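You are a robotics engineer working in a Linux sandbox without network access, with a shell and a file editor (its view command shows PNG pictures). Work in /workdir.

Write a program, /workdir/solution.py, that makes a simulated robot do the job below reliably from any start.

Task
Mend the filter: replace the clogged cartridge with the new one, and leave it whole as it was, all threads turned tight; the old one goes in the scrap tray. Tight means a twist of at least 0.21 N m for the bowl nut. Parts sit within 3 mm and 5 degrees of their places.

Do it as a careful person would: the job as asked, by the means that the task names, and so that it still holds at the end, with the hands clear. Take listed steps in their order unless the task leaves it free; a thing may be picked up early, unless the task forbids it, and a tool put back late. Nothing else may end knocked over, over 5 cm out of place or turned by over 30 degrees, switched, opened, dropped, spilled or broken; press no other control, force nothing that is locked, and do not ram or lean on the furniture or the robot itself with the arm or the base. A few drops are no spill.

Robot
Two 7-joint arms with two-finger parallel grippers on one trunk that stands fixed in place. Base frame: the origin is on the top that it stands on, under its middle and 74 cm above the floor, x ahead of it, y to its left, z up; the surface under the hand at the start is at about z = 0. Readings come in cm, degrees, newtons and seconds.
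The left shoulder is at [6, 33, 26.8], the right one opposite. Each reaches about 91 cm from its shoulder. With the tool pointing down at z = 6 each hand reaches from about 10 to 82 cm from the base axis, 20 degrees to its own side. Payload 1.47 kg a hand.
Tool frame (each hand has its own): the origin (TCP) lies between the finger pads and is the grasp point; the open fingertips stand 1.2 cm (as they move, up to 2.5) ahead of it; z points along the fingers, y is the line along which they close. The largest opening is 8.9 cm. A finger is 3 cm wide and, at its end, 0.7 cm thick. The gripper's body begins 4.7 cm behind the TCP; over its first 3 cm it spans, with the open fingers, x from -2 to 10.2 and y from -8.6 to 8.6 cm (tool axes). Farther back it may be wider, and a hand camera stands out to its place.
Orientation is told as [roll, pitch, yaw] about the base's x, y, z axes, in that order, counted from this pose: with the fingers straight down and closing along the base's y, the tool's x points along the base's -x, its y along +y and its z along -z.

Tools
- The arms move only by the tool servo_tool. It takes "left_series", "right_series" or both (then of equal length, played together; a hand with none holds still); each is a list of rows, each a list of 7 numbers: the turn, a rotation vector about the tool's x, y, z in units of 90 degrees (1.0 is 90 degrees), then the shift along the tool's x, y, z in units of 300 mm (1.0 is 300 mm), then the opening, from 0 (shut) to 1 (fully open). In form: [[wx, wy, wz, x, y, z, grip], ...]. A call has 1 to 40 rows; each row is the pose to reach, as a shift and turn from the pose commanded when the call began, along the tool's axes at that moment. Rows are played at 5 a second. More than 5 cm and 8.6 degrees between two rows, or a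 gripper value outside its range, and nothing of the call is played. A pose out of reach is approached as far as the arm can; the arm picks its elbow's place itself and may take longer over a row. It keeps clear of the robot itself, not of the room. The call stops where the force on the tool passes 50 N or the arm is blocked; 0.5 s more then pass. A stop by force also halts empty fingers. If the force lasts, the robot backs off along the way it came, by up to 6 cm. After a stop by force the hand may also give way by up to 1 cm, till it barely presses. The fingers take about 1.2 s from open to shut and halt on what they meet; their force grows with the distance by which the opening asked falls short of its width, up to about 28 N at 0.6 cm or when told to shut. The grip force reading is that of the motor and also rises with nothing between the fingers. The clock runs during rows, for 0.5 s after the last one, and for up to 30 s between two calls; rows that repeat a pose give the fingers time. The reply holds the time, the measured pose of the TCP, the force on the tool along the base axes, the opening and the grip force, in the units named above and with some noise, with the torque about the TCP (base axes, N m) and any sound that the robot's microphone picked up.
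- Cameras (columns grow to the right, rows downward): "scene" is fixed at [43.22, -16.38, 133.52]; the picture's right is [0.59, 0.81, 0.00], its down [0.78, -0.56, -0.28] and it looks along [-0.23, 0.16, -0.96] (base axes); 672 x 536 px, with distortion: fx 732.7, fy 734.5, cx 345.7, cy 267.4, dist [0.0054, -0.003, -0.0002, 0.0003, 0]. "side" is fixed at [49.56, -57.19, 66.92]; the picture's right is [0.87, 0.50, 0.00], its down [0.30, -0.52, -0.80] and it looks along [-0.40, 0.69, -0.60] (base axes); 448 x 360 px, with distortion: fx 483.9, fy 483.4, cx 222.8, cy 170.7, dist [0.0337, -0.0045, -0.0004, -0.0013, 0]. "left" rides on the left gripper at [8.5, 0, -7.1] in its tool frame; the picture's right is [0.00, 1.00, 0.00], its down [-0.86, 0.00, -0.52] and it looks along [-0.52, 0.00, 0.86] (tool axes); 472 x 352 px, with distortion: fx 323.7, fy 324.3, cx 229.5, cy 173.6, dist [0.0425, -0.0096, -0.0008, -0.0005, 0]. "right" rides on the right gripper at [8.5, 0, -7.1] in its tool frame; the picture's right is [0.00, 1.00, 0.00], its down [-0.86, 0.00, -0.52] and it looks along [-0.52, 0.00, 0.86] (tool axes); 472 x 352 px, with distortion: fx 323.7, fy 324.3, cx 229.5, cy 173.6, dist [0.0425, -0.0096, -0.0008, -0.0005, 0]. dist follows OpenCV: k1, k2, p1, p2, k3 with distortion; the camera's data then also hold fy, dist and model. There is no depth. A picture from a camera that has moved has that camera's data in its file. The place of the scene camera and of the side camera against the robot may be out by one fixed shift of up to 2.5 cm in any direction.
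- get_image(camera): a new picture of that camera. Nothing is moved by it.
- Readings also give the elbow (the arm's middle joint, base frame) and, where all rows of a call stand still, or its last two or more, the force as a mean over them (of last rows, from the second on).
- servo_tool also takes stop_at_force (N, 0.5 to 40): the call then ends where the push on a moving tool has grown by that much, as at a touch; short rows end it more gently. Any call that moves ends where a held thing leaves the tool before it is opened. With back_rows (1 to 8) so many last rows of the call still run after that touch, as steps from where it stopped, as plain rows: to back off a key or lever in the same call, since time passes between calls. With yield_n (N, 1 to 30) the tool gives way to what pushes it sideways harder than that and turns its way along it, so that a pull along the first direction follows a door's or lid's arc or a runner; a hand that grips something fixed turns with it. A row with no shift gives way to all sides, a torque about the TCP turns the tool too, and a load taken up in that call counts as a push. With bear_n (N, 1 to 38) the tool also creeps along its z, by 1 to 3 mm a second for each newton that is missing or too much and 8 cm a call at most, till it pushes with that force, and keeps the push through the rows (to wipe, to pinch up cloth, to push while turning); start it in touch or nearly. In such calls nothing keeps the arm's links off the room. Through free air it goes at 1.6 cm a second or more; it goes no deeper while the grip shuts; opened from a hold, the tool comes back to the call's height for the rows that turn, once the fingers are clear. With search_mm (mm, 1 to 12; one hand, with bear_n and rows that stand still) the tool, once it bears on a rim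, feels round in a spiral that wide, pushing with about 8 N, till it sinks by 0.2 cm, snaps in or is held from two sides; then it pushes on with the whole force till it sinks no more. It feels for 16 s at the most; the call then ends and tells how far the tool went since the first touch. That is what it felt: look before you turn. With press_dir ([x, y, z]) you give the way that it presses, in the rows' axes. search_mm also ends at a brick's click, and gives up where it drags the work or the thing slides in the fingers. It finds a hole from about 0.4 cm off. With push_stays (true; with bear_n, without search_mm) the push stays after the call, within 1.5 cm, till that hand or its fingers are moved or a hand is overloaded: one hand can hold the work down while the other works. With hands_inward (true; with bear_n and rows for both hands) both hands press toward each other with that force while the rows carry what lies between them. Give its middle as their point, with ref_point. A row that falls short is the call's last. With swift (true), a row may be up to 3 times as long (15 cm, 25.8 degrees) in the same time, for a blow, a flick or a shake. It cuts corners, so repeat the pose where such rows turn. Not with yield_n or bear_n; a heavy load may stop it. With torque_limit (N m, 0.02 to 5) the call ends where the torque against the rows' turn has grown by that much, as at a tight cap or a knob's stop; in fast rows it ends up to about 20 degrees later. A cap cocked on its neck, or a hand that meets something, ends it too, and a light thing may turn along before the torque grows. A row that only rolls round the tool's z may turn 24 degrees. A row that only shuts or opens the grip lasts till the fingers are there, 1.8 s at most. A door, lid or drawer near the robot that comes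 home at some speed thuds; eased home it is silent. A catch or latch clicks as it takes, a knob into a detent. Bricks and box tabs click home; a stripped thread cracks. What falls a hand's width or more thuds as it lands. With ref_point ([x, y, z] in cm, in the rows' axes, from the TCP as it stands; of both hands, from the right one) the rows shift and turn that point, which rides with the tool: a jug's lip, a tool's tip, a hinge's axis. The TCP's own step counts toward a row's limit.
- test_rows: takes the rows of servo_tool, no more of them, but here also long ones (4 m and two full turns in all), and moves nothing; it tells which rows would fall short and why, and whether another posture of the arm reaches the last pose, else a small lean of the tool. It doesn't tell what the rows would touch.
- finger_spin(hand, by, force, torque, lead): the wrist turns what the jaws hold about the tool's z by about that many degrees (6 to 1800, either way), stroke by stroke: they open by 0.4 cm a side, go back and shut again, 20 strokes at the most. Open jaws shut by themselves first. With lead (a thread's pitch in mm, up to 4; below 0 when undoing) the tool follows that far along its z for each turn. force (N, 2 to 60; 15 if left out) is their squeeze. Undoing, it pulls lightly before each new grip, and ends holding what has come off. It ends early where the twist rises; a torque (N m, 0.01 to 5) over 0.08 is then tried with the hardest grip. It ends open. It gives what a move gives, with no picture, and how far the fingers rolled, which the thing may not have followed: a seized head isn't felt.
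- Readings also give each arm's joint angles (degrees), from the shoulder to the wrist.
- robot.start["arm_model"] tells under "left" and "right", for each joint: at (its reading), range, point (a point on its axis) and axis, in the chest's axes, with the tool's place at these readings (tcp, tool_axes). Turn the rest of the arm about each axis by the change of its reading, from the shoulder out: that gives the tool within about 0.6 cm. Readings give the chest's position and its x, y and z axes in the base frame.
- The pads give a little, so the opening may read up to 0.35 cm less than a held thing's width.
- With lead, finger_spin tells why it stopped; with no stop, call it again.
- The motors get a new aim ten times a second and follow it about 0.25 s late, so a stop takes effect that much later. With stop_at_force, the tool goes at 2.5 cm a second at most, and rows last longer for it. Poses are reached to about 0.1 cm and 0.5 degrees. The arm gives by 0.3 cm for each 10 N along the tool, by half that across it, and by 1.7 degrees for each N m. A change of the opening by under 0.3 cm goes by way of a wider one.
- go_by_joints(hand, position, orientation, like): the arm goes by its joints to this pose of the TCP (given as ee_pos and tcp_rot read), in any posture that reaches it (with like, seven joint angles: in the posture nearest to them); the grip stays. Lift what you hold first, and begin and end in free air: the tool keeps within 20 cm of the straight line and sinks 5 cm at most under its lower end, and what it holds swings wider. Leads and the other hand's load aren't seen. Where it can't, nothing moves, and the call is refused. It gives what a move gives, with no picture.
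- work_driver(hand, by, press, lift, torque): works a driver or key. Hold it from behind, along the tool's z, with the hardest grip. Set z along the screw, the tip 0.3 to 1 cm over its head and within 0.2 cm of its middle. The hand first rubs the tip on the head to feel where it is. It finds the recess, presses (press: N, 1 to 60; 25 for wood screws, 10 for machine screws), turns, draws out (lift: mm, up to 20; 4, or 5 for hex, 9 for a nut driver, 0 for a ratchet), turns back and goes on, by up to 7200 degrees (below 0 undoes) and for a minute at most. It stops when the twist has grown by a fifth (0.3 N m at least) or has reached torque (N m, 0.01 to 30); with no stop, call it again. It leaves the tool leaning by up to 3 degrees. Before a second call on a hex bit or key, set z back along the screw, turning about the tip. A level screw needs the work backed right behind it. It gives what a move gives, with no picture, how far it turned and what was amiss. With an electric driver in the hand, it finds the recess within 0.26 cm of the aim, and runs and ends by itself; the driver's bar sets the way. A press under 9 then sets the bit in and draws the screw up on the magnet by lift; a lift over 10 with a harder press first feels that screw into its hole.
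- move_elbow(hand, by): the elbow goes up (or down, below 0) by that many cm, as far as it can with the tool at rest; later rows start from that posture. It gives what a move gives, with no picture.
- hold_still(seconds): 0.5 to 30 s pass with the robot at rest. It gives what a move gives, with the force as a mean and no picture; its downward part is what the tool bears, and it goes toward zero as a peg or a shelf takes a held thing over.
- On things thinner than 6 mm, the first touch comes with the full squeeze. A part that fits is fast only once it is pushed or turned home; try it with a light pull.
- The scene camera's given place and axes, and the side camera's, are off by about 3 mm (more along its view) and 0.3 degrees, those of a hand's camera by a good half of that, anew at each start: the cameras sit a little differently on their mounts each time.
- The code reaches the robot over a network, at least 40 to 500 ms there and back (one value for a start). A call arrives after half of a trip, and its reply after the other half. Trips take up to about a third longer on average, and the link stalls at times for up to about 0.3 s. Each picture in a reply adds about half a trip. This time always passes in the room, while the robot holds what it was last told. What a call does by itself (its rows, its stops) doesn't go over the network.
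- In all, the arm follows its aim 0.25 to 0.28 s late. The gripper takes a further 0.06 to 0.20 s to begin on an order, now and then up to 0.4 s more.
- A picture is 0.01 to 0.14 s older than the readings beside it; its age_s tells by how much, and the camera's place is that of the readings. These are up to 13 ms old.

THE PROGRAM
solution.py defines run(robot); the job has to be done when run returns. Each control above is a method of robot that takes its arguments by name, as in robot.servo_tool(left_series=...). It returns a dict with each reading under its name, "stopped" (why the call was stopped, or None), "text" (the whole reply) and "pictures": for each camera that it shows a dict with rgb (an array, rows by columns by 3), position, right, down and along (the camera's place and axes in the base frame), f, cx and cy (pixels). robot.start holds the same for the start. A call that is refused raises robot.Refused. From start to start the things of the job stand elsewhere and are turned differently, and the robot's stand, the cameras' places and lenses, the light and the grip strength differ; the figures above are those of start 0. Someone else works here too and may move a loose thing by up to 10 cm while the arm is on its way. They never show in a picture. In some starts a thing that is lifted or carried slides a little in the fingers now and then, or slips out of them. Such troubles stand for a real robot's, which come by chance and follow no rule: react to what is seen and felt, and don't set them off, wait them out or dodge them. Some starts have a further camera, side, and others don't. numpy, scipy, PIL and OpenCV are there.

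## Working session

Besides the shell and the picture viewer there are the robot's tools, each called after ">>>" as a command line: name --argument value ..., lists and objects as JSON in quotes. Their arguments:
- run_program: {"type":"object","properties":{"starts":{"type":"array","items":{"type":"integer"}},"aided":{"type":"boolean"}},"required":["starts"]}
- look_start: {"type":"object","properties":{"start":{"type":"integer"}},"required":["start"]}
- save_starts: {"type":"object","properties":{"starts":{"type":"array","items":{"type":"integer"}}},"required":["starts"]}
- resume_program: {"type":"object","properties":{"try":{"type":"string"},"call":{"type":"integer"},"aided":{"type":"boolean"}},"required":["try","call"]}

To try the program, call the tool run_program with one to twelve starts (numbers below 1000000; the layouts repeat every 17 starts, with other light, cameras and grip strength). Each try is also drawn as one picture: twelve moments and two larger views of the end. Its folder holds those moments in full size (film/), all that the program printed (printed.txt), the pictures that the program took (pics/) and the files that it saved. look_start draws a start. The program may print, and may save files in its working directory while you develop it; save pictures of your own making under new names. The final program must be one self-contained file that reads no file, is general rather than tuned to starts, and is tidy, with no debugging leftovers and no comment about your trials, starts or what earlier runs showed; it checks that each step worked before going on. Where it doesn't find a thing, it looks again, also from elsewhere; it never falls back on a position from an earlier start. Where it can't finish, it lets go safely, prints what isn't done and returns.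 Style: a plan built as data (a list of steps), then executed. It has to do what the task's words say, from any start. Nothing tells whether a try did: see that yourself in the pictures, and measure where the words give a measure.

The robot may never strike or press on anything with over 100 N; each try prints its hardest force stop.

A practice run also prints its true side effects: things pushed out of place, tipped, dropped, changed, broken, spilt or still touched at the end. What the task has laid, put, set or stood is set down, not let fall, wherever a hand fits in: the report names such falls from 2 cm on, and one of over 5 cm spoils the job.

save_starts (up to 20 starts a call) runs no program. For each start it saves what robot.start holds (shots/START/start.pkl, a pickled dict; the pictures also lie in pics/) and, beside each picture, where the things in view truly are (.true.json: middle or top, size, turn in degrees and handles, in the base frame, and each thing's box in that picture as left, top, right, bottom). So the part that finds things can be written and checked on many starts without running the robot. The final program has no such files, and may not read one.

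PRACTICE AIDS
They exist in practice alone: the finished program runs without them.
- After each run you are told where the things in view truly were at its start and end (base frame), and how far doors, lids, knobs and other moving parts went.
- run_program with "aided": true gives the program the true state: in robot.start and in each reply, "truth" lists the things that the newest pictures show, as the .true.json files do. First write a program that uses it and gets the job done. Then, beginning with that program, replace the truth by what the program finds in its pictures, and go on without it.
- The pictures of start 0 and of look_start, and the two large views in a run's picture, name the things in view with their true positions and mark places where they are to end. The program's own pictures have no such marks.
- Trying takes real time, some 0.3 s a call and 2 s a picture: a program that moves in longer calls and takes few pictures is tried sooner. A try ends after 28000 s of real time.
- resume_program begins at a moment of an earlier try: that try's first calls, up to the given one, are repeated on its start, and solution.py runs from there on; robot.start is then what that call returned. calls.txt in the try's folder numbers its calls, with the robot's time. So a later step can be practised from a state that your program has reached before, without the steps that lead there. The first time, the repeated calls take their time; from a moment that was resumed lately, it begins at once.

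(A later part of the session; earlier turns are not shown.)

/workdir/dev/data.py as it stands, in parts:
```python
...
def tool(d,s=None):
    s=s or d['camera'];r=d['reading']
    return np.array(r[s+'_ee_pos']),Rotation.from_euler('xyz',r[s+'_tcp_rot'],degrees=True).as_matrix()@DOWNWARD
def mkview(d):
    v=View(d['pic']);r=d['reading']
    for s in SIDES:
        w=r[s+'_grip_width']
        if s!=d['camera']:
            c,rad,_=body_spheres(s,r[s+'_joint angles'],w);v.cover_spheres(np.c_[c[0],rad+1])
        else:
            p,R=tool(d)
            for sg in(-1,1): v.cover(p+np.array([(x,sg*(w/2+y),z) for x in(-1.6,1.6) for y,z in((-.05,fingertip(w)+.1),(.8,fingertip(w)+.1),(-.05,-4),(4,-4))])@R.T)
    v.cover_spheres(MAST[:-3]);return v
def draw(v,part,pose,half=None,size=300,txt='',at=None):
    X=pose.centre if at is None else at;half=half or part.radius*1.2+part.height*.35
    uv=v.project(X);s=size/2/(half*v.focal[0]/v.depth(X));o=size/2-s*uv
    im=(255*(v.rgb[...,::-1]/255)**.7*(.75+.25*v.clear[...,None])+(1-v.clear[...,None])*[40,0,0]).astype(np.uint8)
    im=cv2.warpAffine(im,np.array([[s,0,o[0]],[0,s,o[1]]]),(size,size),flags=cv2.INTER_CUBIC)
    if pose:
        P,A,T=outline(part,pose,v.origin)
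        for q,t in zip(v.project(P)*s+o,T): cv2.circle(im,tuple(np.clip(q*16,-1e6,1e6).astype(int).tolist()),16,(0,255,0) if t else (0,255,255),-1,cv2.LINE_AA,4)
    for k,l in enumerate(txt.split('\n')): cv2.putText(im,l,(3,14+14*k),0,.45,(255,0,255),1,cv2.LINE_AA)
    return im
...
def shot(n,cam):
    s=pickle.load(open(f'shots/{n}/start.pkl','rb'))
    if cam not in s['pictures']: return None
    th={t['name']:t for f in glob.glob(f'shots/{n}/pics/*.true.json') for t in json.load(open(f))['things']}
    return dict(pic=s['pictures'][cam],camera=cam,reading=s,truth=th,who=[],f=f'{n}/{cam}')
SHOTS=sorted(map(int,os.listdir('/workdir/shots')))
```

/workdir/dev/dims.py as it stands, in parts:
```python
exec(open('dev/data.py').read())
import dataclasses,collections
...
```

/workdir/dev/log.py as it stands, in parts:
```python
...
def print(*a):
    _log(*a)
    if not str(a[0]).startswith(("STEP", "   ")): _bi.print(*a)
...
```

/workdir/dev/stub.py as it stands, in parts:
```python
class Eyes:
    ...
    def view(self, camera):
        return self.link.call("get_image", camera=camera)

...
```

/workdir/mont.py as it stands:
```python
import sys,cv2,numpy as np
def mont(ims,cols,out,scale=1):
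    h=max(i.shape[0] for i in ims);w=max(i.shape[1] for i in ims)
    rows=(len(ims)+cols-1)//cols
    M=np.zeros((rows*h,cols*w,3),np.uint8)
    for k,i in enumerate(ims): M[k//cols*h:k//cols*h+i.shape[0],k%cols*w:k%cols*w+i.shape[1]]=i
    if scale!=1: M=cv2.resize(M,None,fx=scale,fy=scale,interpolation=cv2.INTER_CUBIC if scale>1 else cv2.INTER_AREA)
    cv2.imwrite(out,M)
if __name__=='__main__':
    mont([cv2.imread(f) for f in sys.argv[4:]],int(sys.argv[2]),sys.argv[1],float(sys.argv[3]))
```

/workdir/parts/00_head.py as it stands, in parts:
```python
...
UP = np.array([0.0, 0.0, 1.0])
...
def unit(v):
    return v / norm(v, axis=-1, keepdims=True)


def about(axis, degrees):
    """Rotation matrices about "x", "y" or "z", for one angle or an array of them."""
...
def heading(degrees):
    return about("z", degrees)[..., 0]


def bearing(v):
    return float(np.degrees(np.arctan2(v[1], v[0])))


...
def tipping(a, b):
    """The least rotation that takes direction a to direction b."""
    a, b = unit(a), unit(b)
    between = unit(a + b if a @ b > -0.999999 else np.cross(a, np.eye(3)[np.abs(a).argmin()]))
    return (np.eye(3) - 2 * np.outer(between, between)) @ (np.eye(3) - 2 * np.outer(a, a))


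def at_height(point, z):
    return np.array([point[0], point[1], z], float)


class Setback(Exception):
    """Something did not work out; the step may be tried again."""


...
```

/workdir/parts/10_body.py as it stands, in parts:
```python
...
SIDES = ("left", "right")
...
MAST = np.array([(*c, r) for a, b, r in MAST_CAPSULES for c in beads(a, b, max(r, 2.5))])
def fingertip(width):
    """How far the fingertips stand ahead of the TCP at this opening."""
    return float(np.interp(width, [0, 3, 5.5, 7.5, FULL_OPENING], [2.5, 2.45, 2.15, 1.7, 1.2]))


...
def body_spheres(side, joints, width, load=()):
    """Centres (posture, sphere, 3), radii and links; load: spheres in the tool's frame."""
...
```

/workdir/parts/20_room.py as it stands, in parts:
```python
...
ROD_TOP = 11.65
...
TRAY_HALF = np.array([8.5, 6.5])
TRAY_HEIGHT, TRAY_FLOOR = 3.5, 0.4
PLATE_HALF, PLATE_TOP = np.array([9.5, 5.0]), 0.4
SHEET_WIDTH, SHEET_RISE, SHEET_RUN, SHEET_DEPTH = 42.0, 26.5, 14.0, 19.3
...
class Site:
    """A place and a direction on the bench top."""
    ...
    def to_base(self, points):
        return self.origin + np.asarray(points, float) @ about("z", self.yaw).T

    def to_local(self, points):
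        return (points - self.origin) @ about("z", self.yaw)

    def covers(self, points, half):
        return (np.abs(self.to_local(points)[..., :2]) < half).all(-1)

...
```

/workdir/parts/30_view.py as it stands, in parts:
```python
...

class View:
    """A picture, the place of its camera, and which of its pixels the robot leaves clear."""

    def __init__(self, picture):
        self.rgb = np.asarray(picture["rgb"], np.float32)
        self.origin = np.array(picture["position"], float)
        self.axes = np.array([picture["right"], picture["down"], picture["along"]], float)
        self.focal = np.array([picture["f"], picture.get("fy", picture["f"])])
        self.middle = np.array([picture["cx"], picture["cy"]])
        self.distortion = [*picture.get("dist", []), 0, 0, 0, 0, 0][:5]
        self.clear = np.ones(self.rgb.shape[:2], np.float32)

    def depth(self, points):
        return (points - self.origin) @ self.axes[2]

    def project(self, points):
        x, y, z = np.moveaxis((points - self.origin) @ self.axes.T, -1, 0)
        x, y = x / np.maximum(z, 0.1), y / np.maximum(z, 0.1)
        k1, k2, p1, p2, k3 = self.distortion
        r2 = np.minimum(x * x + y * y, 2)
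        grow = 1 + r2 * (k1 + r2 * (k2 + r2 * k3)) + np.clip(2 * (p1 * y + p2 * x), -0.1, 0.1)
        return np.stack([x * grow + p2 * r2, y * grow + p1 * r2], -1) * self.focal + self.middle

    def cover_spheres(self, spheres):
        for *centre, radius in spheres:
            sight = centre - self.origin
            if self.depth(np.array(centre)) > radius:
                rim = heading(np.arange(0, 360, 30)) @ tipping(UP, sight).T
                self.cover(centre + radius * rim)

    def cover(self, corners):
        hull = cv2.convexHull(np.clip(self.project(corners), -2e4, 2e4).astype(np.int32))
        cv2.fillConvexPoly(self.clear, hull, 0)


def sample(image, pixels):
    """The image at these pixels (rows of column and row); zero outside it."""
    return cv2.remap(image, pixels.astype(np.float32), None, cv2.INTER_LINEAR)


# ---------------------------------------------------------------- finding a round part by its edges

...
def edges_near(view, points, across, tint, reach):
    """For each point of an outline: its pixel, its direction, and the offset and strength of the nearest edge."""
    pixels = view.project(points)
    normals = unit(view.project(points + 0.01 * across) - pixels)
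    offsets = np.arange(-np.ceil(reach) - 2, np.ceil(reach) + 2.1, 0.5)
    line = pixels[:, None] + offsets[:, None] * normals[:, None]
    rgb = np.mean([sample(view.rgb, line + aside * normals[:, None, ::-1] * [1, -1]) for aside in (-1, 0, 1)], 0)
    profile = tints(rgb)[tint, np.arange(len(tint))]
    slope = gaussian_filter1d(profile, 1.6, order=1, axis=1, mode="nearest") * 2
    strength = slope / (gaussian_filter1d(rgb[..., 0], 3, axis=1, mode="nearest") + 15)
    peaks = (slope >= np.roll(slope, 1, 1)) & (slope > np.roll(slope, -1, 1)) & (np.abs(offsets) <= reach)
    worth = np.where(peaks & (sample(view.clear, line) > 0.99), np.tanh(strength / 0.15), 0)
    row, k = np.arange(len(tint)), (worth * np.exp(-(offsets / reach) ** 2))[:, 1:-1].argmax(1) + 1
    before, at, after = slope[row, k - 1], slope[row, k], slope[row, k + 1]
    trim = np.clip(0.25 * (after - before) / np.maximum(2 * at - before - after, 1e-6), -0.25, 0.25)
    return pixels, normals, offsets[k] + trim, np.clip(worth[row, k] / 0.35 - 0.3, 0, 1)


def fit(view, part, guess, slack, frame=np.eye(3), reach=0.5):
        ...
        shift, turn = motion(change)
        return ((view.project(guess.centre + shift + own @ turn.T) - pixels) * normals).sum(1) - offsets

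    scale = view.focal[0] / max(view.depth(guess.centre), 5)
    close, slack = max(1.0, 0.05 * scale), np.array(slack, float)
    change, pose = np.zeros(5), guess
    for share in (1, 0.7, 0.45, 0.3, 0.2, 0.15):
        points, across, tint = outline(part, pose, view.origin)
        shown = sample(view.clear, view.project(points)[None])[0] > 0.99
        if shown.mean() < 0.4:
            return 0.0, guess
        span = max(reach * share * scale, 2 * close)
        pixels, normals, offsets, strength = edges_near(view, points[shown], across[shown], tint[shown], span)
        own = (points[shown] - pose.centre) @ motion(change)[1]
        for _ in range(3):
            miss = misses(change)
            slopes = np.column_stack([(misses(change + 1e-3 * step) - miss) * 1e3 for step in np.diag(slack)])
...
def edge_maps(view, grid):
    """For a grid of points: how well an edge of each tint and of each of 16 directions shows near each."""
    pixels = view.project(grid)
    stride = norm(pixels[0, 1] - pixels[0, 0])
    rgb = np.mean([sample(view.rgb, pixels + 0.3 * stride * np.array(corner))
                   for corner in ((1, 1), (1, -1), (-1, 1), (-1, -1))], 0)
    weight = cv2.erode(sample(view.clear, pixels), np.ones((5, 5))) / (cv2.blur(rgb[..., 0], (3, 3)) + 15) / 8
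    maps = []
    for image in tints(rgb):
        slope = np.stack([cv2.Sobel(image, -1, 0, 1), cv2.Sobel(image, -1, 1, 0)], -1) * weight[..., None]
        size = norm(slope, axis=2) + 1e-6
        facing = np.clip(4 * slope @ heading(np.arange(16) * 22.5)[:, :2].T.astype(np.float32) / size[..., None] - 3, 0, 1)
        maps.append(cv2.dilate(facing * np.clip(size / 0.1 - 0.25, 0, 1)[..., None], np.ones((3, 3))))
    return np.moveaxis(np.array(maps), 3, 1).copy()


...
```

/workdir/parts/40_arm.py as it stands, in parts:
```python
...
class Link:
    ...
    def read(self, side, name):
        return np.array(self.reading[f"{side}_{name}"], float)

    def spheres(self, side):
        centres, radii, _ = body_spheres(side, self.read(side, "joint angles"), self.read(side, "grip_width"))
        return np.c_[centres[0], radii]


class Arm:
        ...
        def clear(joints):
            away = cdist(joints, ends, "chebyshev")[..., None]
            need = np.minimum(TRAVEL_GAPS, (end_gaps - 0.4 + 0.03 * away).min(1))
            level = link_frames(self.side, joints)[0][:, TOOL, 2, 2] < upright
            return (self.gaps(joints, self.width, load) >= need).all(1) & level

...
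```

View /workdir/v/a.png

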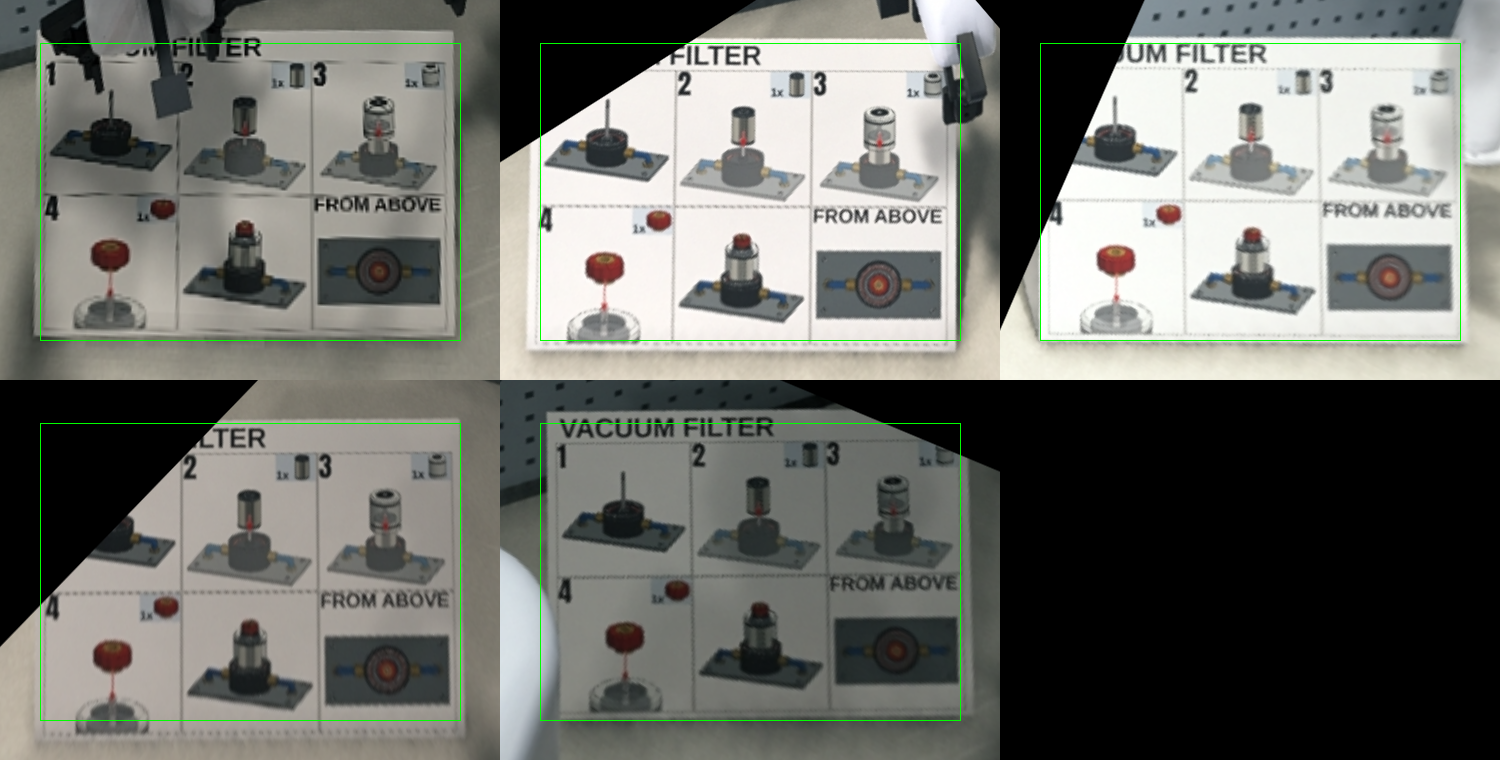

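```bash
cd /workdir && python3 - <<'E'
s=open('parts/30_view.py').read()
a=s.index('class View:');b=s.index('def sample(')
s=s[:a]+'''class View:
    """A picture, the place of its camera, and how far each pixel sees before the robot is in the way."""

    def __init__(self, picture):
        self.rgb = np.asarray(picture["rgb"], np.float32)
        self.origin = np.array(picture["position"], float)
        self.axes = np.array([picture["right"], picture["down"], picture["along"]], float)
        self.focal = np.array([picture["f"], picture.get("fy", picture["f"])])
        self.middle = np.array([picture["cx"], picture["cy"]])
        self.distortion = [*picture.get("dist", []), 0, 0, 0, 0, 0][:5]
        self.free = np.full(self.rgb.shape[:2], 250, np.float32)

    def correct(self, error):
        """Takes out the mount's error: a shift and a turn, in the camera's axes."""
        self.origin = self.origin + error[:3] @ self.axes
        self.axes = Rotation.from_rotvec(error[3:], degrees=True).as_matrix() @ self.axes

    def depth(self, points):
        return (points - self.origin) @ self.axes[2]

    def project(self, points):
        x, y, z = np.moveaxis((points - self.origin) @ self.axes.T, -1, 0)
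        x, y = x / np.maximum(z, 0.1), y / np.maximum(z, 0.1)
        k1, k2, p1, p2, k3 = self.distortion
        r2 = np.minimum(x * x + y * y, 2)
        grow = 1 + r2 * (k1 + r2 * (k2 + r2 * k3)) + np.clip(2 * (p1 * y + p2 * x), -0.1, 0.1)
        return np.stack([x * grow + p2 * r2, y * grow + p1 * r2], -1) * self.focal + self.middle

    def shows(self, points):
        return sample(self.free, self.project(points)) > np.abs(self.depth(points))

    def cover_spheres(self, spheres):
        depths = self.depth(spheres[:, :3])
        for k in np.argsort(-depths):
            centre, radius = spheres[k, :3], spheres[k, 3]
            if depths[k] > radius:
                rim = heading(np.arange(0, 360, 30)) @ tipping(UP, centre - self.origin).T
                self.cover(centre + radius * rim, depths[k] - radius / 2)

    def cover(self, corners, depth=0.0):
        hull = cv2.convexHull(np.clip(self.project(corners), -2e4, 2e4).astype(np.int32))
        cv2.fillConvexPoly(self.free, hull, depth)


'''+s[b:]
s=s.replace('''    """The image at these pixels (rows of column and row); zero outside it."""
    return cv2.remap(image, pixels.astype(np.float32), None, cv2.INTER_LINEAR)
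''','''    """The image at a list or a table of pixels; zero outside it."""
    if pixels.ndim == 2:
        return sample(image, pixels[None])[0]
    return cv2.remap(image, pixels.astype(np.float32), None, cv2.INTER_LINEAR)


# ---------------------------------------------------------------- finding a flat thing by its colours

def pattern(patches, step, slope=0.0):
    """Points and their colours; a patch (x range, y range, height, colour) covers those before it."""
    (left, right), (near, far) = patches[0][:2]
    points = np.mgrid[left:right:step, near:far:step, 0:1].reshape(3, -1).T
    points[:, :2] += step * np.random.default_rng(0).random((len(points), 2))
    colours = np.tile(patches[0][3], (len(points), 1))
    for xs, ys, z, colour in patches:
        inside = ((points[:, :2] > (xs[0], ys[0])) & (points[:, :2] < (xs[1], ys[1]))).all(1)
        points[inside, 2], colours[inside] = z, colour
    return points @ about("x", slope).T, colours


BEIGE, STEEL, BLUE, YELLOW = (150, 145, 120), (125, 135, 135), (50, 105, 165), (160, 135, 55)
SCARLET, BLACK, GREY, WHITE = (170, 45, 40), (45, 47, 50), (105, 105, 105), (170, 167, 155)
TRAY_PATTERN = pattern([((-11, 11), (-9, 9), 1.75, BEIGE), ((-8.5, 8.5), (-6.5, 6.5), 1.75, SCARLET)], 0.8)
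PLATE_PATTERN = pattern([
    ((-11, 11), (-6.5, 6.5), 0, BEIGE), ((-9.5, 9.5), (-5, 5), 0.4, STEEL), ((-8, 8), (-0.6, 0.6), 2, BLUE),
    ((-5, 5), (-0.7, 0.7), 2, YELLOW), ((-3.1, 3.1), (-3.1, 3.1), 4, BLACK),
    ((-1.3, 1.3), (-1.3, 1.3), 11.6, SCARLET)], 0.6)
LEAFLET_PATTERN = pattern([
    ((-20.5, 20.5), (0.5, 29.5), 0, WHITE), ((-19.8, 1.5), (27.7, 29.5), 0, GREY),
    ((-19.5, -7.3), (16.8, 20.5), 0, BLACK), ((-6, 6), (15, 18.3), 0, GREY), ((7.3, 19.3), (15, 18.3), 0, GREY),
    ((-1.3, 1.3), (17, 23.5), 0, GREY), ((12, 14.6), (17, 23.5), 0, GREY), ((-15.3, -11.5), (6.5, 9.7), 0, SCARLET),
    ((-6, 6), (3.3, 6.8), 0, BLACK), ((-1.7, 1.7), (5, 11), 0, BLACK), ((7.3, 19.7), (3, 9.5), 0, BLACK)],
    1.4, bearing((SHEET_RUN, SHEET_RISE)))


def is_red(view, points):
    rgb = sample(view.rgb, view.project(points))
    return (rgb[..., 0] > 1.5 * rgb[..., 1:].max(-1) + 5) & view.shows(points)


def likeness(view, model, origins, yaw):
    """How well a pattern at each of the origins correlates with the picture; hue counts most."""
    points, colours = model
    points = origins[:, None] + points @ about("z", yaw).T
    shown = view.shows(points)[..., None]
    count = shown.sum(1, keepdims=True) + 1e-3
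    sides = []
    for rgb in (sample(view.rgb, view.project(points)), colours):
        logs = np.log(rgb + 12)
        logs = (logs - 0.6 * logs.mean(-1, keepdims=True)) * shown
        logs = ((logs - logs.sum(1, keepdims=True) / count) * shown).reshape(len(origins), -1)
        sides.append(unit(logs + 1e-9))
    return (sides[0] * sides[1]).sum(1) * np.minimum(count[:, 0, 0] / len(colours) / 0.55, 1)


def match(view, model, origins, yaws):
    """The best likeness of a pattern about these origins and directions, and its site."""
    def best_of(origins, yaws):
        scores = np.array([likeness(view, model, origins, yaw) for yaw in yaws])
        i, j = np.unravel_index(scores.argmax(), scores.shape)
        return scores[i, j], Site(origins[j], float(yaws[i]))

    if not len(origins):
        return 0.0, None
    score, site = best_of(origins, yaws)
    for step in (1, 0.5, 0.25, 0.1):
        score, site = best_of(square(site.origin, 2 * step, step), site.yaw + 4 * step * np.arange(-2, 3))
    return score, site
''')
s=s.replace("peaks & (sample(view.clear, line) > 0.99)","peaks & (sample(view.free, line) > view.depth(points)[:, None])")
s=s.replace("shown = sample(view.clear, view.project(points)[None])[0] > 0.99","shown = view.shows(points)")
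s=s.replace("cv2.erode(sample(view.clear, pixels), np.ones((5, 5)))","view.shows(grid)")
open('parts/30_view.py','w').write(s)
s=open('parts/00_head.py').read()
s=s.replace('''class Setback''','''def square(middle, half, step):
    """A level grid of points about a middle."""
    count = int(round(half / step))
    return middle + step * np.mgrid[-count:count + 1, -count:count + 1, 0:1].reshape(3, -1).T


class Setback''',1)
open('parts/00_head.py','w').write(s)
s=open('dev/data.py').read()
s=s.replace("im=(255*(v.rgb[...,::-1]/255)**.7*(.75+.25*v.clear[...,None])+(1-v.clear[...,None])*[40,0,0]).astype(np.uint8)","cl=(v.free>v.depth(X))[...,None]*1.;im=(255*(v.rgb[...,::-1]/255)**.7*(.75+.25*cl)+(1-cl)*[40,0,0]).astype(np.uint8)")
a=s.index('def mkview');b=s.index('def draw')
s=s[:a]+'''def mkview(d):
    v=View(d['pic']);r=d['reading'];sp=[MAST[:-3] if norm(v.origin-MAST[-2,:3])<20 else MAST]
    for s in SIDES:
        c,rad,l=body_spheres(s,r[s+'_joint angles'],r[s+'_grip_width']);sp.append(np.c_[c[0],rad][(l<5)|(s!=d['camera'])])
    v.cover_spheres(np.vstack(sp)+[0,0,0,0 if d['camera'] in SIDES else 1])
    if d['camera'] in SIDES:
        p,R=tool(d);w=r[d['camera']+'_grip_width']
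        for sg in(-1,1): v.cover(p+np.array([(x,sg*(w/2+y),z) for x in(-1.6,1.6) for y,z in((0,fingertip(w)+.1),(.8,fingertip(w)+.1),(0,-4),(4,-4))])@R.T)
    return v
'''+s[b:]
open('dev/data.py','w').write(s)
E
cat > /tmp/a.py <<'E'
exec(open('dev/data.py').read())
def w(a,m): return (a+m/2)%m-m/2
for n in SHOTS:
  for cam in('scene','side'):
    d=shot(n,cam)
    if not d: continue
    t0=time.time();v=mkview(d);th=d['truth'];G=square(np.array([30.,0,0]),75,1)
    P=Site(at_height(th['bowl nut']['centre'],0),th['bowl nut']['yaw'])
    q,p=match(v,PLATE_PATTERN,G[is_red(v,G+11.6*UP)],np.arange(0,180,10));t1=time.time()
    o=f'{n:4} {cam:5} plate {q:.2f}'+(f' {norm(p.origin-P.origin):4.1f} {w(p.yaw-P.yaw,180):5.1f}' if p else '')
    G=square(np.array([30.,0,0]),75,2)
    q,t=match(v,TRAY_PATTERN,G[is_red(v,G+1.75*UP)],np.arange(0,180,15));t2=time.time()
    sh=p.origin-P.origin if p and norm(p.origin-P.origin)<4 else 0
    T=th.get('scrap')
    o+=f' | tray {q:.2f}'+(f' {norm((t.origin-sh-T["top"])[:2]):4.1f} {w(t.yaw-T["yaw"],180):5.1f}' if t and T else '')
    G=square(np.array([0,25.,0]),44,2);G=P.to_base(G[abs(G[:,1]-25)<20])
    q,l=match(v,LEAFLET_PATTERN,G,P.yaw+np.arange(-32,33,8))
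    L=th.get('vacuum filter leaflet');o+=f' | leaf {q:.2f} {P.to_local(l.origin-sh)[:2].round()} {l.yaw-P.yaw:.0f}'
    if L: S=Site(at_height(L['centre'], 0) - about('z', L['yaw']) @ [0, 9.65, 0], L['yaw']);o+=f' err {S.to_local(l.origin-sh)[:2].round(1)} {w(l.yaw-S.yaw,360):.0f}'
    print(o)
print(t1-t0,t2-t1,time.time()-t2)
E
python3 /tmp/a.py
```

```text
   0 scene plate 0.66  1.1   0.0 | tray 0.71  0.5   4.2 | leaf 0.66 [ 8. 29.] -6
   0 side  plate 0.56  1.6  -1.0 | tray 0.72  1.2   0.4 | leaf 0.65 [ 9. 30.] -7
   1 scene plate 0.62  0.9   1.2 | tray 0.79  0.1   1.4 | leaf 0.64 [-11.  26.] 10 err [-0.1  0.7] 0
   1 side  plate 0.58  2.0  -1.6 | tray 0.77  0.7   0.2 | leaf 0.66 [-11.  27.] 9 err [0.2 1.4] -1
   2 scene plate 0.64  1.8   0.0 | tray 0.65  2.7  35.6 | leaf 0.64 [ 3. 30.] -5
   2 side  plate 0.57  1.0   1.6 | tray 0.83  0.4  -1.2 | leaf 0.64 [ 4. 30.] -5
   3 scene plate 0.69  1.2  -0.6 | tray 0.81  0.3   2.4 | leaf 0.73 [-1. 29.] 13 err [0.2 0. ] 2
   3 side  plate 0.57  0.6   1.4 | tray 0.74  0.9   1.0 | leaf 0.63 [-2. 29.] 11 err [0.  0.3] -0
   4 scene plate 0.67  0.6   0.6 | tray 0.72  0.2   0.2 | leaf 0.68 [14. 18.] 12 err [-0.1  0.3] 1
   4 side  plate 0.51  0.9  59.8 | tray 0.62  1.1   5.0 | leaf 0.69 [14. 18.] 12 err [-0.4  0.8] 1
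   5 scene plate 0.60  1.0   1.2 | tray 0.80  0.5   2.4 | leaf 0.67 [-14.  19.] -16 err [-0.3  0.4] -0
   5 side  plate 0.50  2.2 -71.2 | tray 0.76  3.0   1.8 | leaf 0.67 [-13.  20.] -16 err [0.8 2.2] -0
   6 scene plate 0.63  1.3   0.4 | tray 0.81  0.1   1.8 | leaf 0.65 [ 7. 14.] -3 err [-0.1  0.5] 0
   6 side  plate 0.53  1.4   1.0 | tray 0.77  1.0   1.0 | leaf 0.63 [ 8. 14.] -3 err [0.8 0.6] 0
   7 scene plate 0.64  1.3   0.0 | tray 0.79  0.6   0.2 | leaf 0.70 [-11.  22.] 16 err [-0.3  0.5] 0
   7 side  plate 0.47  1.6 -58.6 | tray 0.65  3.4 -89.8 | leaf 0.67 [-10.  24.] 16 err [1.3 1.8] 0
   8 scene plate 0.66  1.0   1.0 | tray 0.70  0.1   0.2 | leaf 0.65 [ 9. 28.] -19 err [0.4 1.1] -0
   8 side  plate 0.54  2.0  39.6 | tray 0.28  9.1 -25.4 | leaf 0.70 [ 6. 30.] -18 err [-2.4  1.5] 1
   9 scene plate 0.59  1.5   3.2 | tray 0.82  0.4   0.8 | leaf 0.64 [11. 21.] 10
   9 side  plate 0.58  1.5   0.2 | tray 0.83  0.1   2.6 | leaf 0.66 [11. 21.] 10
  10 scene plate 0.63  1.0  -0.4 | tray 0.81  0.4   1.6 | leaf 0.66 [-11.  15.] 6 err [-0.3  0.8] -1
  10 side  plate 0.49  0.8 -84.8 | tray 0.72  3.2  -1.4 | leaf 0.65 [-12.  15.] 5 err [-1.3  0.5] -2
  11 scene plate 0.67  0.5  -0.2 | tray 0.82  0.3   0.2 | leaf 0.65 [ 7. 26.] 13 err [0.3 0.8] 0
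  11 side  plate 0.51  1.0  74.4 | tray 0.71  0.9  -0.4 | leaf 0.74 [ 6. 26.] 13 err [-1.   1.6] 0
  12 scene plate 0.67  0.6   0.8 | tray 0.74  0.2   2.8 | leaf 0.68 [ 2. 23.] -17 err [-0.   0.5] -0
  12 side  plate 0.64  1.3   3.8 | tray 0.73  1.3  -5.0 | leaf 0.38 [44. 32.] 4 err [38.1 21.4] 21
  13 scene plate 0.70  0.9   1.0 | tray 0.74  0.5   0.0 | leaf 0.58 [-0. 30.] 8
  13 side  plate 0.60  1.4  -1.0 | tray 0.75  0.9  -0.2 | leaf 0.46 [42. 37.] 8
  14 scene plate 0.51  1.9  37.8 | tray 0.73  1.5   1.0 | leaf 0.53 [-31.  17.] -9
  14 side  plate 0.55  1.5 -53.0 | tray 0.74  1.2   0.8 | leaf 0.63 [ 9. 19.] -1
  15 scene plate 0.60  1.4   0.0 | tray 0.81  0.2   1.4 | leaf 0.63 [ 5. 16.] -4 err [0.4 0.7] 0
  15 side  plate 0.55  0.1  -1.0 | tray 0.81  0.6   1.0 | leaf 0.63 [ 4. 16.] -3 err [0.3 0.8] 1
  16 scene plate 0.39 23.0  82.8 | tray 0.77  1.3   0.4 | leaf 0.63 [-4. 19.] 4 err [1.6 1.2] 0
  16 side  plate 0.52  1.9  70.8 | tray 0.74  1.6  -0.2 | leaf 0.65 [-7. 19.] 4 err [-2.2  1.8] 0
  17 scene plate 0.64  1.5   1.0 | tray 0.72  0.4   1.8 | leaf 0.64 [ 9. 30.] -6
  17 side  plate 0.55  1.4  -1.0 | tray 0.71  1.2  -0.6 | leaf 0.64 [ 9. 30.] -7
  19 scene plate 0.68  0.9   1.6 | tray 0.81  0.4   0.4 | leaf 0.65 [ 4. 30.] -5
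  19 side  plate 0.58  1.2  -1.0 | tray 0.74  1.2  -1.4 | leaf 0.77 [ 4. 30.] -4
  20 scene plate 0.66  1.5   5.0 | tray 0.77  0.4   1.2 | leaf 0.67 [-1. 29.] 11 err [0.3 0.1] 0
  20 side  plate 0.58  0.4 -10.6 | tray 0.74  1.7   1.0 | leaf 0.72 [-2. 30.] 12 err [0.3 1. ] 1
  21 scene plate 0.66  1.6   1.0 | tray 0.81  0.0   0.0 | leaf 0.55 [-38.  21.] -14 err [-50.9  12.9] -25
  21 side  plate 0.52  0.5  -1.0 | tray 0.70  2.0  -1.6 | leaf 0.70 [15. 18.] 11 err [0.1 0.3] 0
  22 scene plate 0.57  0.4   0.4 | tray 0.80  0.1   1.4 | leaf 0.67 [-14.  19.] -17 err [-0.2  0.4] -1
  22 side  plate 0.50  2.7 -80.4 | tray 0.77  2.9   1.6 | leaf 0.69 [-12.  20.] -16 err [1.3 1.9] 0
  23 scene plate 0.64  2.0   0.0 | tray 0.81  0.4   1.6 | leaf 0.66 [ 8. 14.] -3 err [-0.   0.5] 0
  23 side  plate 0.53  2.1   0.4 | tray 0.72  2.3  -1.0 | leaf 0.58 [ 8. 14.] -3 err [-0.1  0.7] 0
  24 scene plate 0.44  1.3   2.2 | tray 0.75  0.7   0.8 | leaf 0.66 [-10.  23.] 16 err [0.2 0.7] 0
  24 side  plate 0.52  1.3   1.4 | tray 0.72  2.6   0.0 | leaf 0.70 [-11.  22.] 16 err [-0.4  0.7] 0
  25 scene plate 0.44 28.8  49.4 | tray 0.74  1.8  -0.4 | leaf 0.65 [ 8. 30.] -18 err [-0.6  2.4] 1
  25 side  plate 0.56  1.2  -0.2 | tray 0.53  3.7  20.6 | leaf 0.67 [ 8. 28.] -18 err [-0.5  0.8] 1
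  26 scene plate 0.56  1.4   0.2 | tray 0.78  0.5   0.8 | leaf 0.65 [12. 21.] 10
  26 side  plate 0.54  0.2  16.4 | tray 0.73  2.0  -0.2 | leaf 0.42 [-20.  28.] 23
  27 scene plate 0.61  2.2   0.4 | tray 0.79  0.4   1.4 | leaf 0.65 [-11.  15.] 8 err [-0.3  0.5] 1
  27 side  plate 0.60  1.1   0.0 | tray 0.67  3.8 -84.6 | leaf 0.67 [-11.  15.] 7 err [-0.3  0.6] 0
  28 scene plate 0.66  1.0   0.0 | tray 0.74  0.0   1.2 | leaf 0.54 [-37.  11.] -6 err [-46.3  -3.8] -19
  28 side  plate 0.50  0.7  70.0 | tray 0.67  1.6  10.4 | leaf 0.43 [ 6. 25.] 11 err [-0.6  0.3] -2
  29 scene plate 0.38 26.7  79.0 | tray 0.14 43.8  80.6 | leaf 0.65 [ 2. 22.] -17 err [ 0.6 -0.5] 0
  29 side  plate 0.57  1.8  32.2 | tray 0.55  2.5 -79.0 | leaf 0.44 [16. 18.] 31 err [15.   0.1] 48
  30 scene plate 0.66  0.6   0.2 | tray 0.69  2.5 -90.0 | leaf 0.65 [-0. 31.] 7
  30 side  plate 0.57  0.5   8.0 | tray 0.81  0.8   0.8 | leaf 0.60 [-1. 30.] 8
  31 scene plate 0.64  1.3   0.6 | tray 0.82  0.3   0.6 | leaf 0.63 [ 8. 18.] -2 err [-0.   0.4] 0
  31 side  plate 0.57  1.2   0.0 | tray 0.77  0.8   0.6 | leaf 0.63 [ 9. 18.] -2 err [0.9 1. ] 0
  32 scene plate 0.70  1.3   1.0 | tray 0.80  0.3   0.4 | leaf 0.61 [ 4. 16.] -4 err [0.2 0.5] 0
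  32 side  plate 0.54  1.9  -0.6 | tray 0.77  1.0   1.4 | leaf 0.60 [ 5. 16.] -4 err [0.7 1. ] -0
  33 scene plate 0.69  0.9   0.6 | tray 0.79  0.3  -0.8 | leaf 0.65 [-5. 18.] 5 err [-0.4  0.3] 1
  33 side  plate 0.54  1.2  -0.4 | tray 0.74  0.7   1.0 | leaf 0.63 [-4. 18.] 4 err [0.8 1. ] 0
1003 scene plate 0.66  1.3   1.8 | tray 0.72  0.2   1.8 | leaf 0.66 [ 9. 30.] -7
1003 side  plate 0.52  0.9 -70.2 | tray 0.73  2.6  -0.4 | leaf 0.57 [10. 31.] -6
1009 scene plate 0.63  0.7   0.0 | tray 0.81  0.6  -0.2 | leaf 0.61 [ 7. 14.] -3 err [-0.3  0.6] 0
1009 side  plate 0.58  1.1  -0.2 | tray 0.82  0.7   1.4 | leaf 0.64 [ 8. 14.] -2 err [0.2 0.8] 1
1015 scene plate 0.63  1.8  -0.4 | tray 0.62  0.3  -0.4 | leaf 0.70 [ 2. 23.] -17 err [-0.2  0.4] -0
1015 side  plate 0.52  1.0  37.0 | tray 0.58  3.3   7.4 | leaf 0.58 [ 1. 25.] -18 err [-1.5  1.5] -1
0.4815855026245117 0.13003993034362793 1.6279869079589844
```

```bash
cd /workdir && python3 - <<'E'
s=open('parts/30_view.py').read()
a=s.index("    for rgb in (sample(view.rgb, view.project(points)), colours):");b=s.index("    return (sides[0]")
s=s[:a]+'''    for rgb in (sample(view.rgb, view.project(points)), colours):
        red, green, blue = np.moveaxis(np.log(rgb + 15), -1, 0)
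        traits = np.stack([np.tanh(3 * (red - green)), np.tanh(3 * (blue - green)), np.maximum(red, blue) / 2], -1)
        traits = (traits - (traits * shown).sum(1, keepdims=True) / count) * shown
        sides.append(unit(traits.reshape(len(origins), -1) + 1e-9))
'''+s[b:]
open('parts/30_view.py','w').write(s)
E
cat > dev/sites.py <<'E'
exec(open('dev/data.py').read())
def w(a,m): return (a+m/2)%m-m/2
R={k:[] for k in('plate','tray','leaf')}
for n in SHOTS:
  for cam in('scene','side'):
    d=shot(n,cam)
    if not d: continue
    v=mkview(d);th=d['truth'];G=square(np.array([30.,0,0]),75,1)
    P=Site(at_height(th['bowl nut']['centre'],0),th['bowl nut']['yaw'])
    q,p=match(v,PLATE_PATTERN,G[is_red(v,G+11.6*UP)],np.arange(0,180,10))
    if p: R['plate'].append((q,norm(p.origin-P.origin),abs(w(p.yaw-P.yaw,180)),n,cam))
    G=square(np.array([30.,0,0]),75,2)
    q,t=match(v,TRAY_PATTERN,G[is_red(v,G+1.75*UP)],np.arange(0,180,15))
    sh=p.origin-P.origin if p and norm(p.origin-P.origin)<4 else 0
    T=th.get('scrap')
    if t and T: R['tray'].append((q,norm((t.origin-sh-T["top"])[:2]),abs(w(t.yaw-T["yaw"],180)),n,cam))
    L=th.get('vacuum filter leaflet')
    if L and 'leaf' in sys.argv:
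        G=square(np.array([0,25.,0]),44,2);G=P.to_base(G[abs(G[:,1]-25)<20])
        q,l=match(v,LEAFLET_PATTERN,G,P.yaw+np.arange(-32,33,8))
        S=Site(at_height(L['centre'], 0) - about('z', L['yaw']) @ [0, 9.65, 0], L['yaw']);R['leaf'].append((q,norm(l.origin-sh-S.origin),abs(w(l.yaw-S.yaw,360)),n,cam))
for k,r in R.items():
  for cam in('scene','side'):
    print(k,cam,' '.join(f'{q*100:.0f}'+(f'[{n}:{e:.0f}cm,{a:.0f}°]' if e>3.3 or a>4 else '') for q,e,a,n,c in sorted(r) if c==cam))
E
python3 dev/sites.py leaf; cat > /tmp/a.py <<'E'
exec(open('dev/data.py').read())
ims=[]
for n,cam in ((2,'scene'),(14,'scene'),(30,'scene'),(5,'side'),(7,'side'),(29,'scene')):
    v=mkview(shot(n,cam));im=v.rgb[...,::-1].copy();im[v.free<200,0]=255;ims.append(cv2.resize(im.astype(np.uint8),(560,446)))
mont(ims,3,'v/a.png')
E
python3 /tmp/a.py
```

```text
plate scene 22[16:26cm,8°] 23[29:28cm,6°] 54 54 54 55 56 56 57 58[20:2cm,4°] 58 59 59 59 60 60 61 61 61 61 61 62 62 62 63 63 66 66 67 67 68 68 68 69 71 72
plate side 51 51[26:0cm,15°] 51 52 53 54 54[7:1cm,4°] 54 54 55 56 56 57 57 57 57 57 58 58 59 59 59 59 60 60 60 60 60 61 61 62 62 62 62[20:1cm,7°] 65 65
tray scene 28[29:36cm,22°] 73[2:3cm,35°] 79 82 83 83 85 86 86 86 87 87 87 88 88 88 88 88 89 89 89 89 89 89 89 90 90 90 90 90 91 91 92 92 92 93
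tray side 37[8:9cm,84°] 52[1015:3cm,79°] 53[25:3cm,76°] 61[29:2cm,89°] 65 66 68 69[7:2cm,84°] 69 70 71 71 71 71 72[28:1cm,6°] 72 72 73 73[11:2cm,5°] 73 73 73 73 75 75 75 77 78 78 79 80 80 82 85 85 89
leaf scene 50 51 52 52 52 53 53 53 54 54 54 54 55 55 55 55 56 57 57 57 57 58 58 58 58 58
leaf side 29[29:17cm,48°] 34[12:47cm,25°] 39 50 51 52 52 52 52 54 54 54 55 55 55 55 55 56 56 56 56 57 58 59 61 64
```

View /workdir/v/a.png

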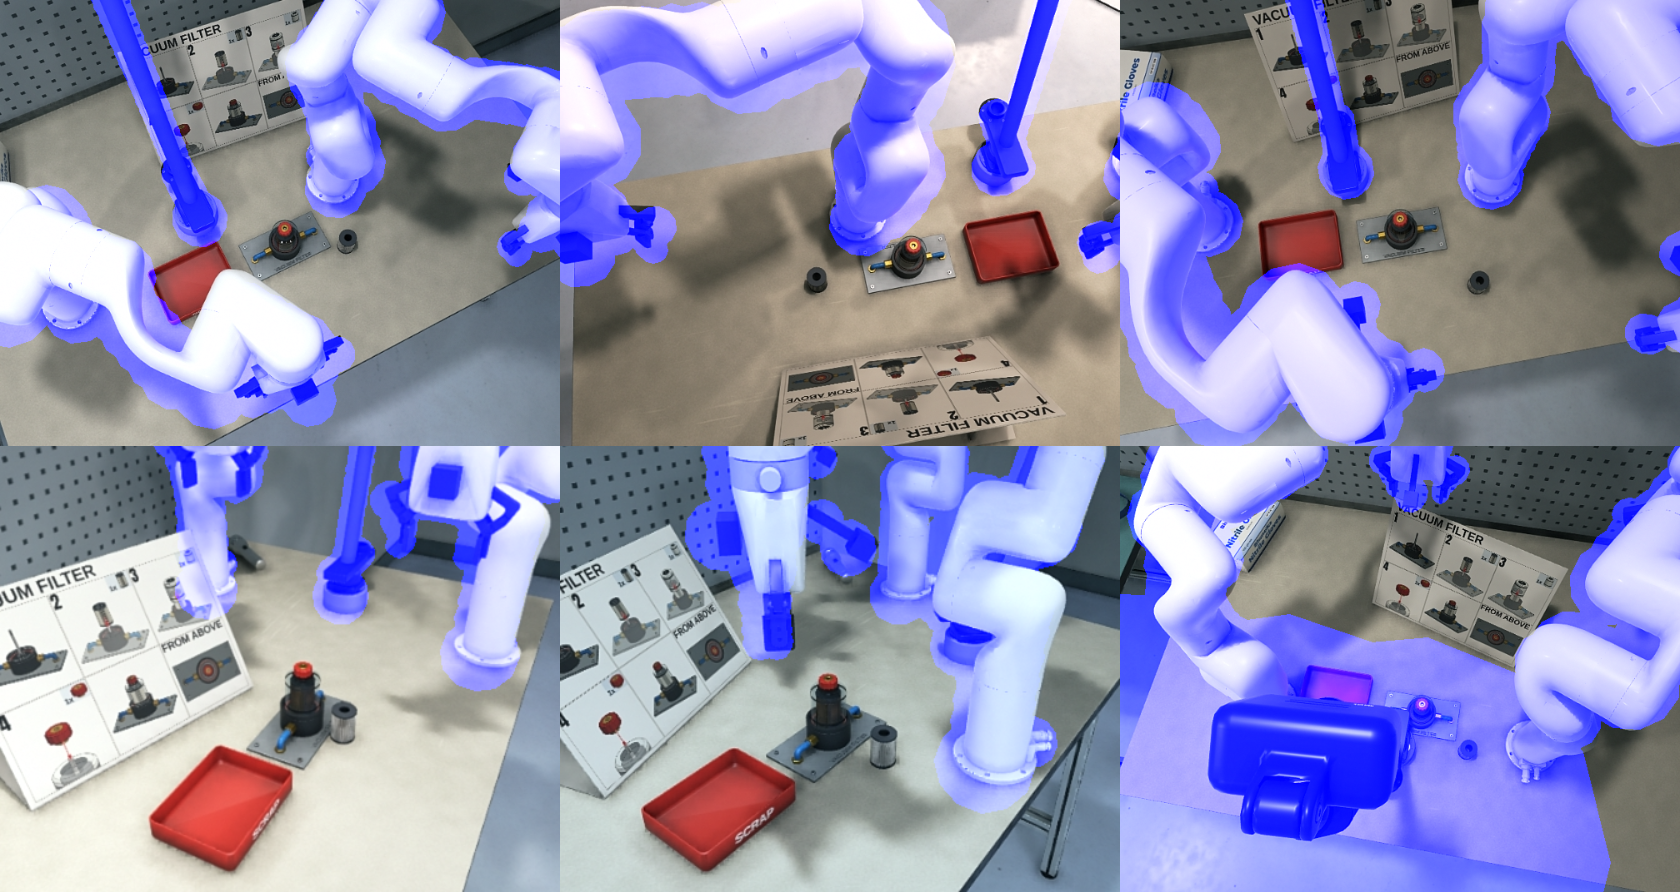

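```bash
cd /workdir && python3 - <<'E'
s=open('parts/30_view.py').read()
s=s.replace("TRAY_PATTERN = pattern([((-11, 11), (-9, 9), 1.75, BEIGE), ((-8.5, 8.5), (-6.5, 6.5), 1.75, SCARLET)], 0.8)\n","")
s=s.replace('''def is_red(''','''def tray_pattern(eye, step):
    """The tray as it shows against the top, from an eye in its own frame."""
    rims = [eye[:2] + (np.outer([-1, 1], TRAY_HALF) - eye[:2]) * eye[2] / (eye[2] - z)
            for z in np.linspace(0, TRAY_HEIGHT, 5)]
    ground = np.array([np.min(rims, (0, 1)) - 2.5, np.max(rims, (0, 1)) + 2.5])
    return pattern([(*ground.T, 0, BEIGE)] + [(*rim.T, 0, SCARLET) for rim in rims], step)


def is_red(''')
s=s.replace('''# ---------------------------------------------------------------- finding a round''','''def find_plate(view):
    spots = square(np.zeros(3), 85, 1)
    return match(view, PLATE_PATTERN, spots[is_red(view, spots + ROD_TOP * UP)], np.arange(0, 180, 10))


def find_tray(view, plate):
    spots = square(plate.origin, 44, 2)
    spots = spots[is_red(view, spots + UP) & ~plate.covers(spots, PLATE_HALF + 3)]
    if not len(spots):
        return 0.0, None
    site = Site(np.median(spots, 0), plate.yaw)
    _, site = match(view, tray_pattern(site.to_local(view.origin), 1), spots, site.yaw + np.arange(-40, 41, 10))
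    return match(view, tray_pattern(site.to_local(view.origin), 0.5), site.origin[None], [site.yaw])


def find_leaflet(view, plate):
    spots = plate.to_base(np.mgrid[-40:41:2, 6:41:2, 0:1].reshape(3, -1).T)
    return match(view, LEAFLET_PATTERN, spots, plate.yaw + np.arange(-32, 33, 8))


# ---------------------------------------------------------------- finding a round''')
open('parts/30_view.py','w').write(s)
s=open('dev/data.py').read()
s=s.replace("sp=[MAST[:-3] if norm(v.origin-MAST[-2,:3])<20 else MAST]","sp=[MAST[:-3]]")
open('dev/data.py','w').write(s)
E
cat > dev/sites.py <<'E'
exec(open('dev/data.py').read())
def w(a,m): return (a+m/2)%m-m/2
R={k:[] for k in('plate','tray','leaf','noplate','notray','noleaf')}
def box(S,lo,hi): return S.to_base([[x,y,z] for x in(lo[0],hi[0]) for y in(lo[1],hi[1]) for z in(lo[2],hi[2])])
CAMS=('scene','side','left','right')
for n in SHOTS:
  for cam in CAMS:
    d=shot(n,cam)
    if not d: continue
    v=mkview(d);th=d['truth']
    P=Site(at_height(th['bowl nut']['centre'],0),th['bowl nut']['yaw'])
    q,p=find_plate(v)
    if p: R['plate'].append((q,norm(p.origin-P.origin),abs(w(p.yaw-P.yaw,180)),n,cam))
    q,t=find_tray(v,P)
    sh=p.origin-P.origin if p and norm(p.origin-P.origin)<4 and cam not in SIDES else 0
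    T=th.get('scrap')
    if t and T: R['tray'].append((q,norm((t.origin-sh-T["top"])[:2]),abs(w(t.yaw-T["yaw"],180)),n,cam))
    L=th.get('vacuum filter leaflet')
    if L:
        q,l=find_leaflet(v,P)
        S=Site(at_height(L['centre'], 0) - about('z', L['yaw']) @ [0, 9.65, 0], L['yaw']);R['leaf'].append((q,norm(l.origin-sh-S.origin),abs(w(l.yaw-S.yaw,360)),n,cam))
        v=mkview(d);v.cover(S.to_base([[-22,0,0],[22,0,0],[22,14,27],[-22,14,27]]));R['noleaf'].append((find_leaflet(v,P)[0],0,0,n,cam))
    v=mkview(d);v.cover(box(P,(-5,-5,0),(5,5,13)));R['noplate'].append((find_plate(v)[0],0,0,n,cam))
    v=mkview(d);v.cover(box(P,(-34,-9,0),(-11,10,4)));R['notray'].append((find_tray(v,P)[0],0,0,n,cam))
for k,r in R.items():
  for cam in CAMS:
    rr=[x for x in sorted(r) if x[4]==cam and x[0]>.3]
    print(k,cam,' '.join(f'{q*100:.0f}'+(f'[{n}:{e:.0f}cm,{a:.0f}°]' if e>2.8 or a>4 else '') for q,e,a,n,c in (rr[-6:] if k[:2]=='no' else rr)))
E
time python3 dev/sites.py
```

```text
plate scene 54 54 54 55 56 56 57 57 58[20:2cm,4°] 58 59 59 59 60 60 61 61 61 61 61 62 62 62 63 63 66 66 67 67 68 68 68 69 71 72
plate side 51 51[26:0cm,15°] 51 52 53 54 54[7:1cm,4°] 54 54 55 56 56 57 57 57 57 57 58 58 59 59 59 59 60 60 60 60 60 61 61 62 62 62 62[20:1cm,7°] 65 65
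plate left 30[20:32cm,27°] 31[15:10cm,74°] 31[7:28cm,3°] 48[24:0cm,6°] 53 54 55 56 58 58 61 61
plate right 30[25:11cm,89°] 36[24:1cm,8°] 42 48 51 52 52 53 55 55 56 57 59
tray scene 59[29:5cm,3°] 78 79 85 86 86 86 88 89 89 90 91 91 91 92 93 93 93 93 93 93 93 93 93 94 94 94 94 94 94 94 94 95 95 95 95
tray side 33[25:8cm,31°] 49 62[29:1cm,20°] 64[16:1cm,16°] 80 81 82 83 84 84 84 85 86 87 88 88 89 89 90 90 90 90 91 91 91 91 91 91 91 91 91 92 92 92 95
tray left 68 73 74 76 77 79 86 87 87 87 87 88 88 89 92 93
tray right 62 84 85 86 86 87 87 87 87 87 88 88
leaf scene 43[28:47cm,21°] 46[21:52cm,25°] 50 51 52 52 52 53 53 54 54 54 54 54 55 55 55 56 57 57 57 58 58 58 58 58
leaf side 33 39 50 51 52 52 52 52 54 54 54 55 55 55 55 55 56 56 56 56 57 58 59 61 63
leaf left 33[11:21cm,31°] 33[7:15cm,13°] 34[25:15cm,9°] 36[21:32cm,29°] 36[4:23cm,12°] 36[8:13cm,9°] 38[31:23cm,3°] 38 39[24:0cm,4°] 40 45 48[12:2cm,12°] 49 50 51
leaf right 31[16:50cm,6°] 33 33[12:44cm,20°] 35 38 38[1009:23cm,6°] 40 42 45 47 47 49 49 50 51 52 53 53 54 54 54 54 54 54 58
noplate scene 31 34 34 35 35 36
noplate side 44 44 44 47 48 49
noplate left 44 45 45 46 46 48
noplate right 43 44 44 44 44 46
notray scene 
notray side 
notray left 
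notray right 
noleaf scene 40 43 43 45 46 46
noleaf side 33 34 37 38 38 41
noleaf left 31 34
noleaf right 34 34 34 36 40 42
real	8m58.760s
user	8m4.157s
sys	1m13.494s
```

```bash
cd /workdir && cat > /tmp/a.py <<'E'
exec(open('dev/data.py').read())
ims=[]
for n,cam in ((21,'scene'),(28,'scene')):
    v=mkview(shot(n,cam));im=v.rgb[...,::-1].copy();im[v.free<200,0]=255;ims.append(cv2.resize(im.astype(np.uint8),(560,446)))
A=[];B=[]
for n in SHOTS[:18]:
    d=shot(n,'scene');v=mkview(d);q,p=find_plate(v)
    if q<.5: continue
    x,y=np.meshgrid(np.arange(-14,14,.05),np.arange(10,-10,-.05))
    A.append(sample(v.rgb,v.project(p.to_base(np.stack([x,y,0*x+1.5],-1)))))
    L=d['truth'].get('vacuum filter leaflet')
    if L:
        S=Site(at_height(L['centre'], 0) - about('z', L['yaw']) @ [0, 9.65, 0], L['yaw']);q,S=match(v,LEAFLET_PATTERN,S.origin[None],[S.yaw])
        x,s=np.meshgrid(np.arange(-25,25,.1),np.arange(34,-4,-.1));a=np.arctan2(26.5,14);X=S.to_base(np.stack([x,s*np.cos(a),s*np.sin(a)],-1))
        im=sample(v.rgb,v.project(X));im*=170/np.percentile(im[100:300,100:400],70);im[~v.shows(X)]=np.nan;B.append(im)
for im in (np.mean(A,0),np.nanmedian(B,0)): ims.append(np.clip(im[...,::-1],0,255).astype(np.uint8))
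mont(ims,2,'v/a.png',1.3)
m=np.mean(A,0)
for x,y in((12,0),(7,3),(6.3,0),(4.2,0),(0,2.8)): print(x,y,m[int((10-y)*20),int((14+x)*20)])
E
python3 /tmp/a.py
```

```text
12 0 [155.56 150.47 135.44]
7 3 [131.97 137.85 139.65]
6.3 0 [ 48.99 101.83 157.55]
4.2 0 [173.98 158.82  94.72]
0 2.8 [71.08 55.97 49.95]
```

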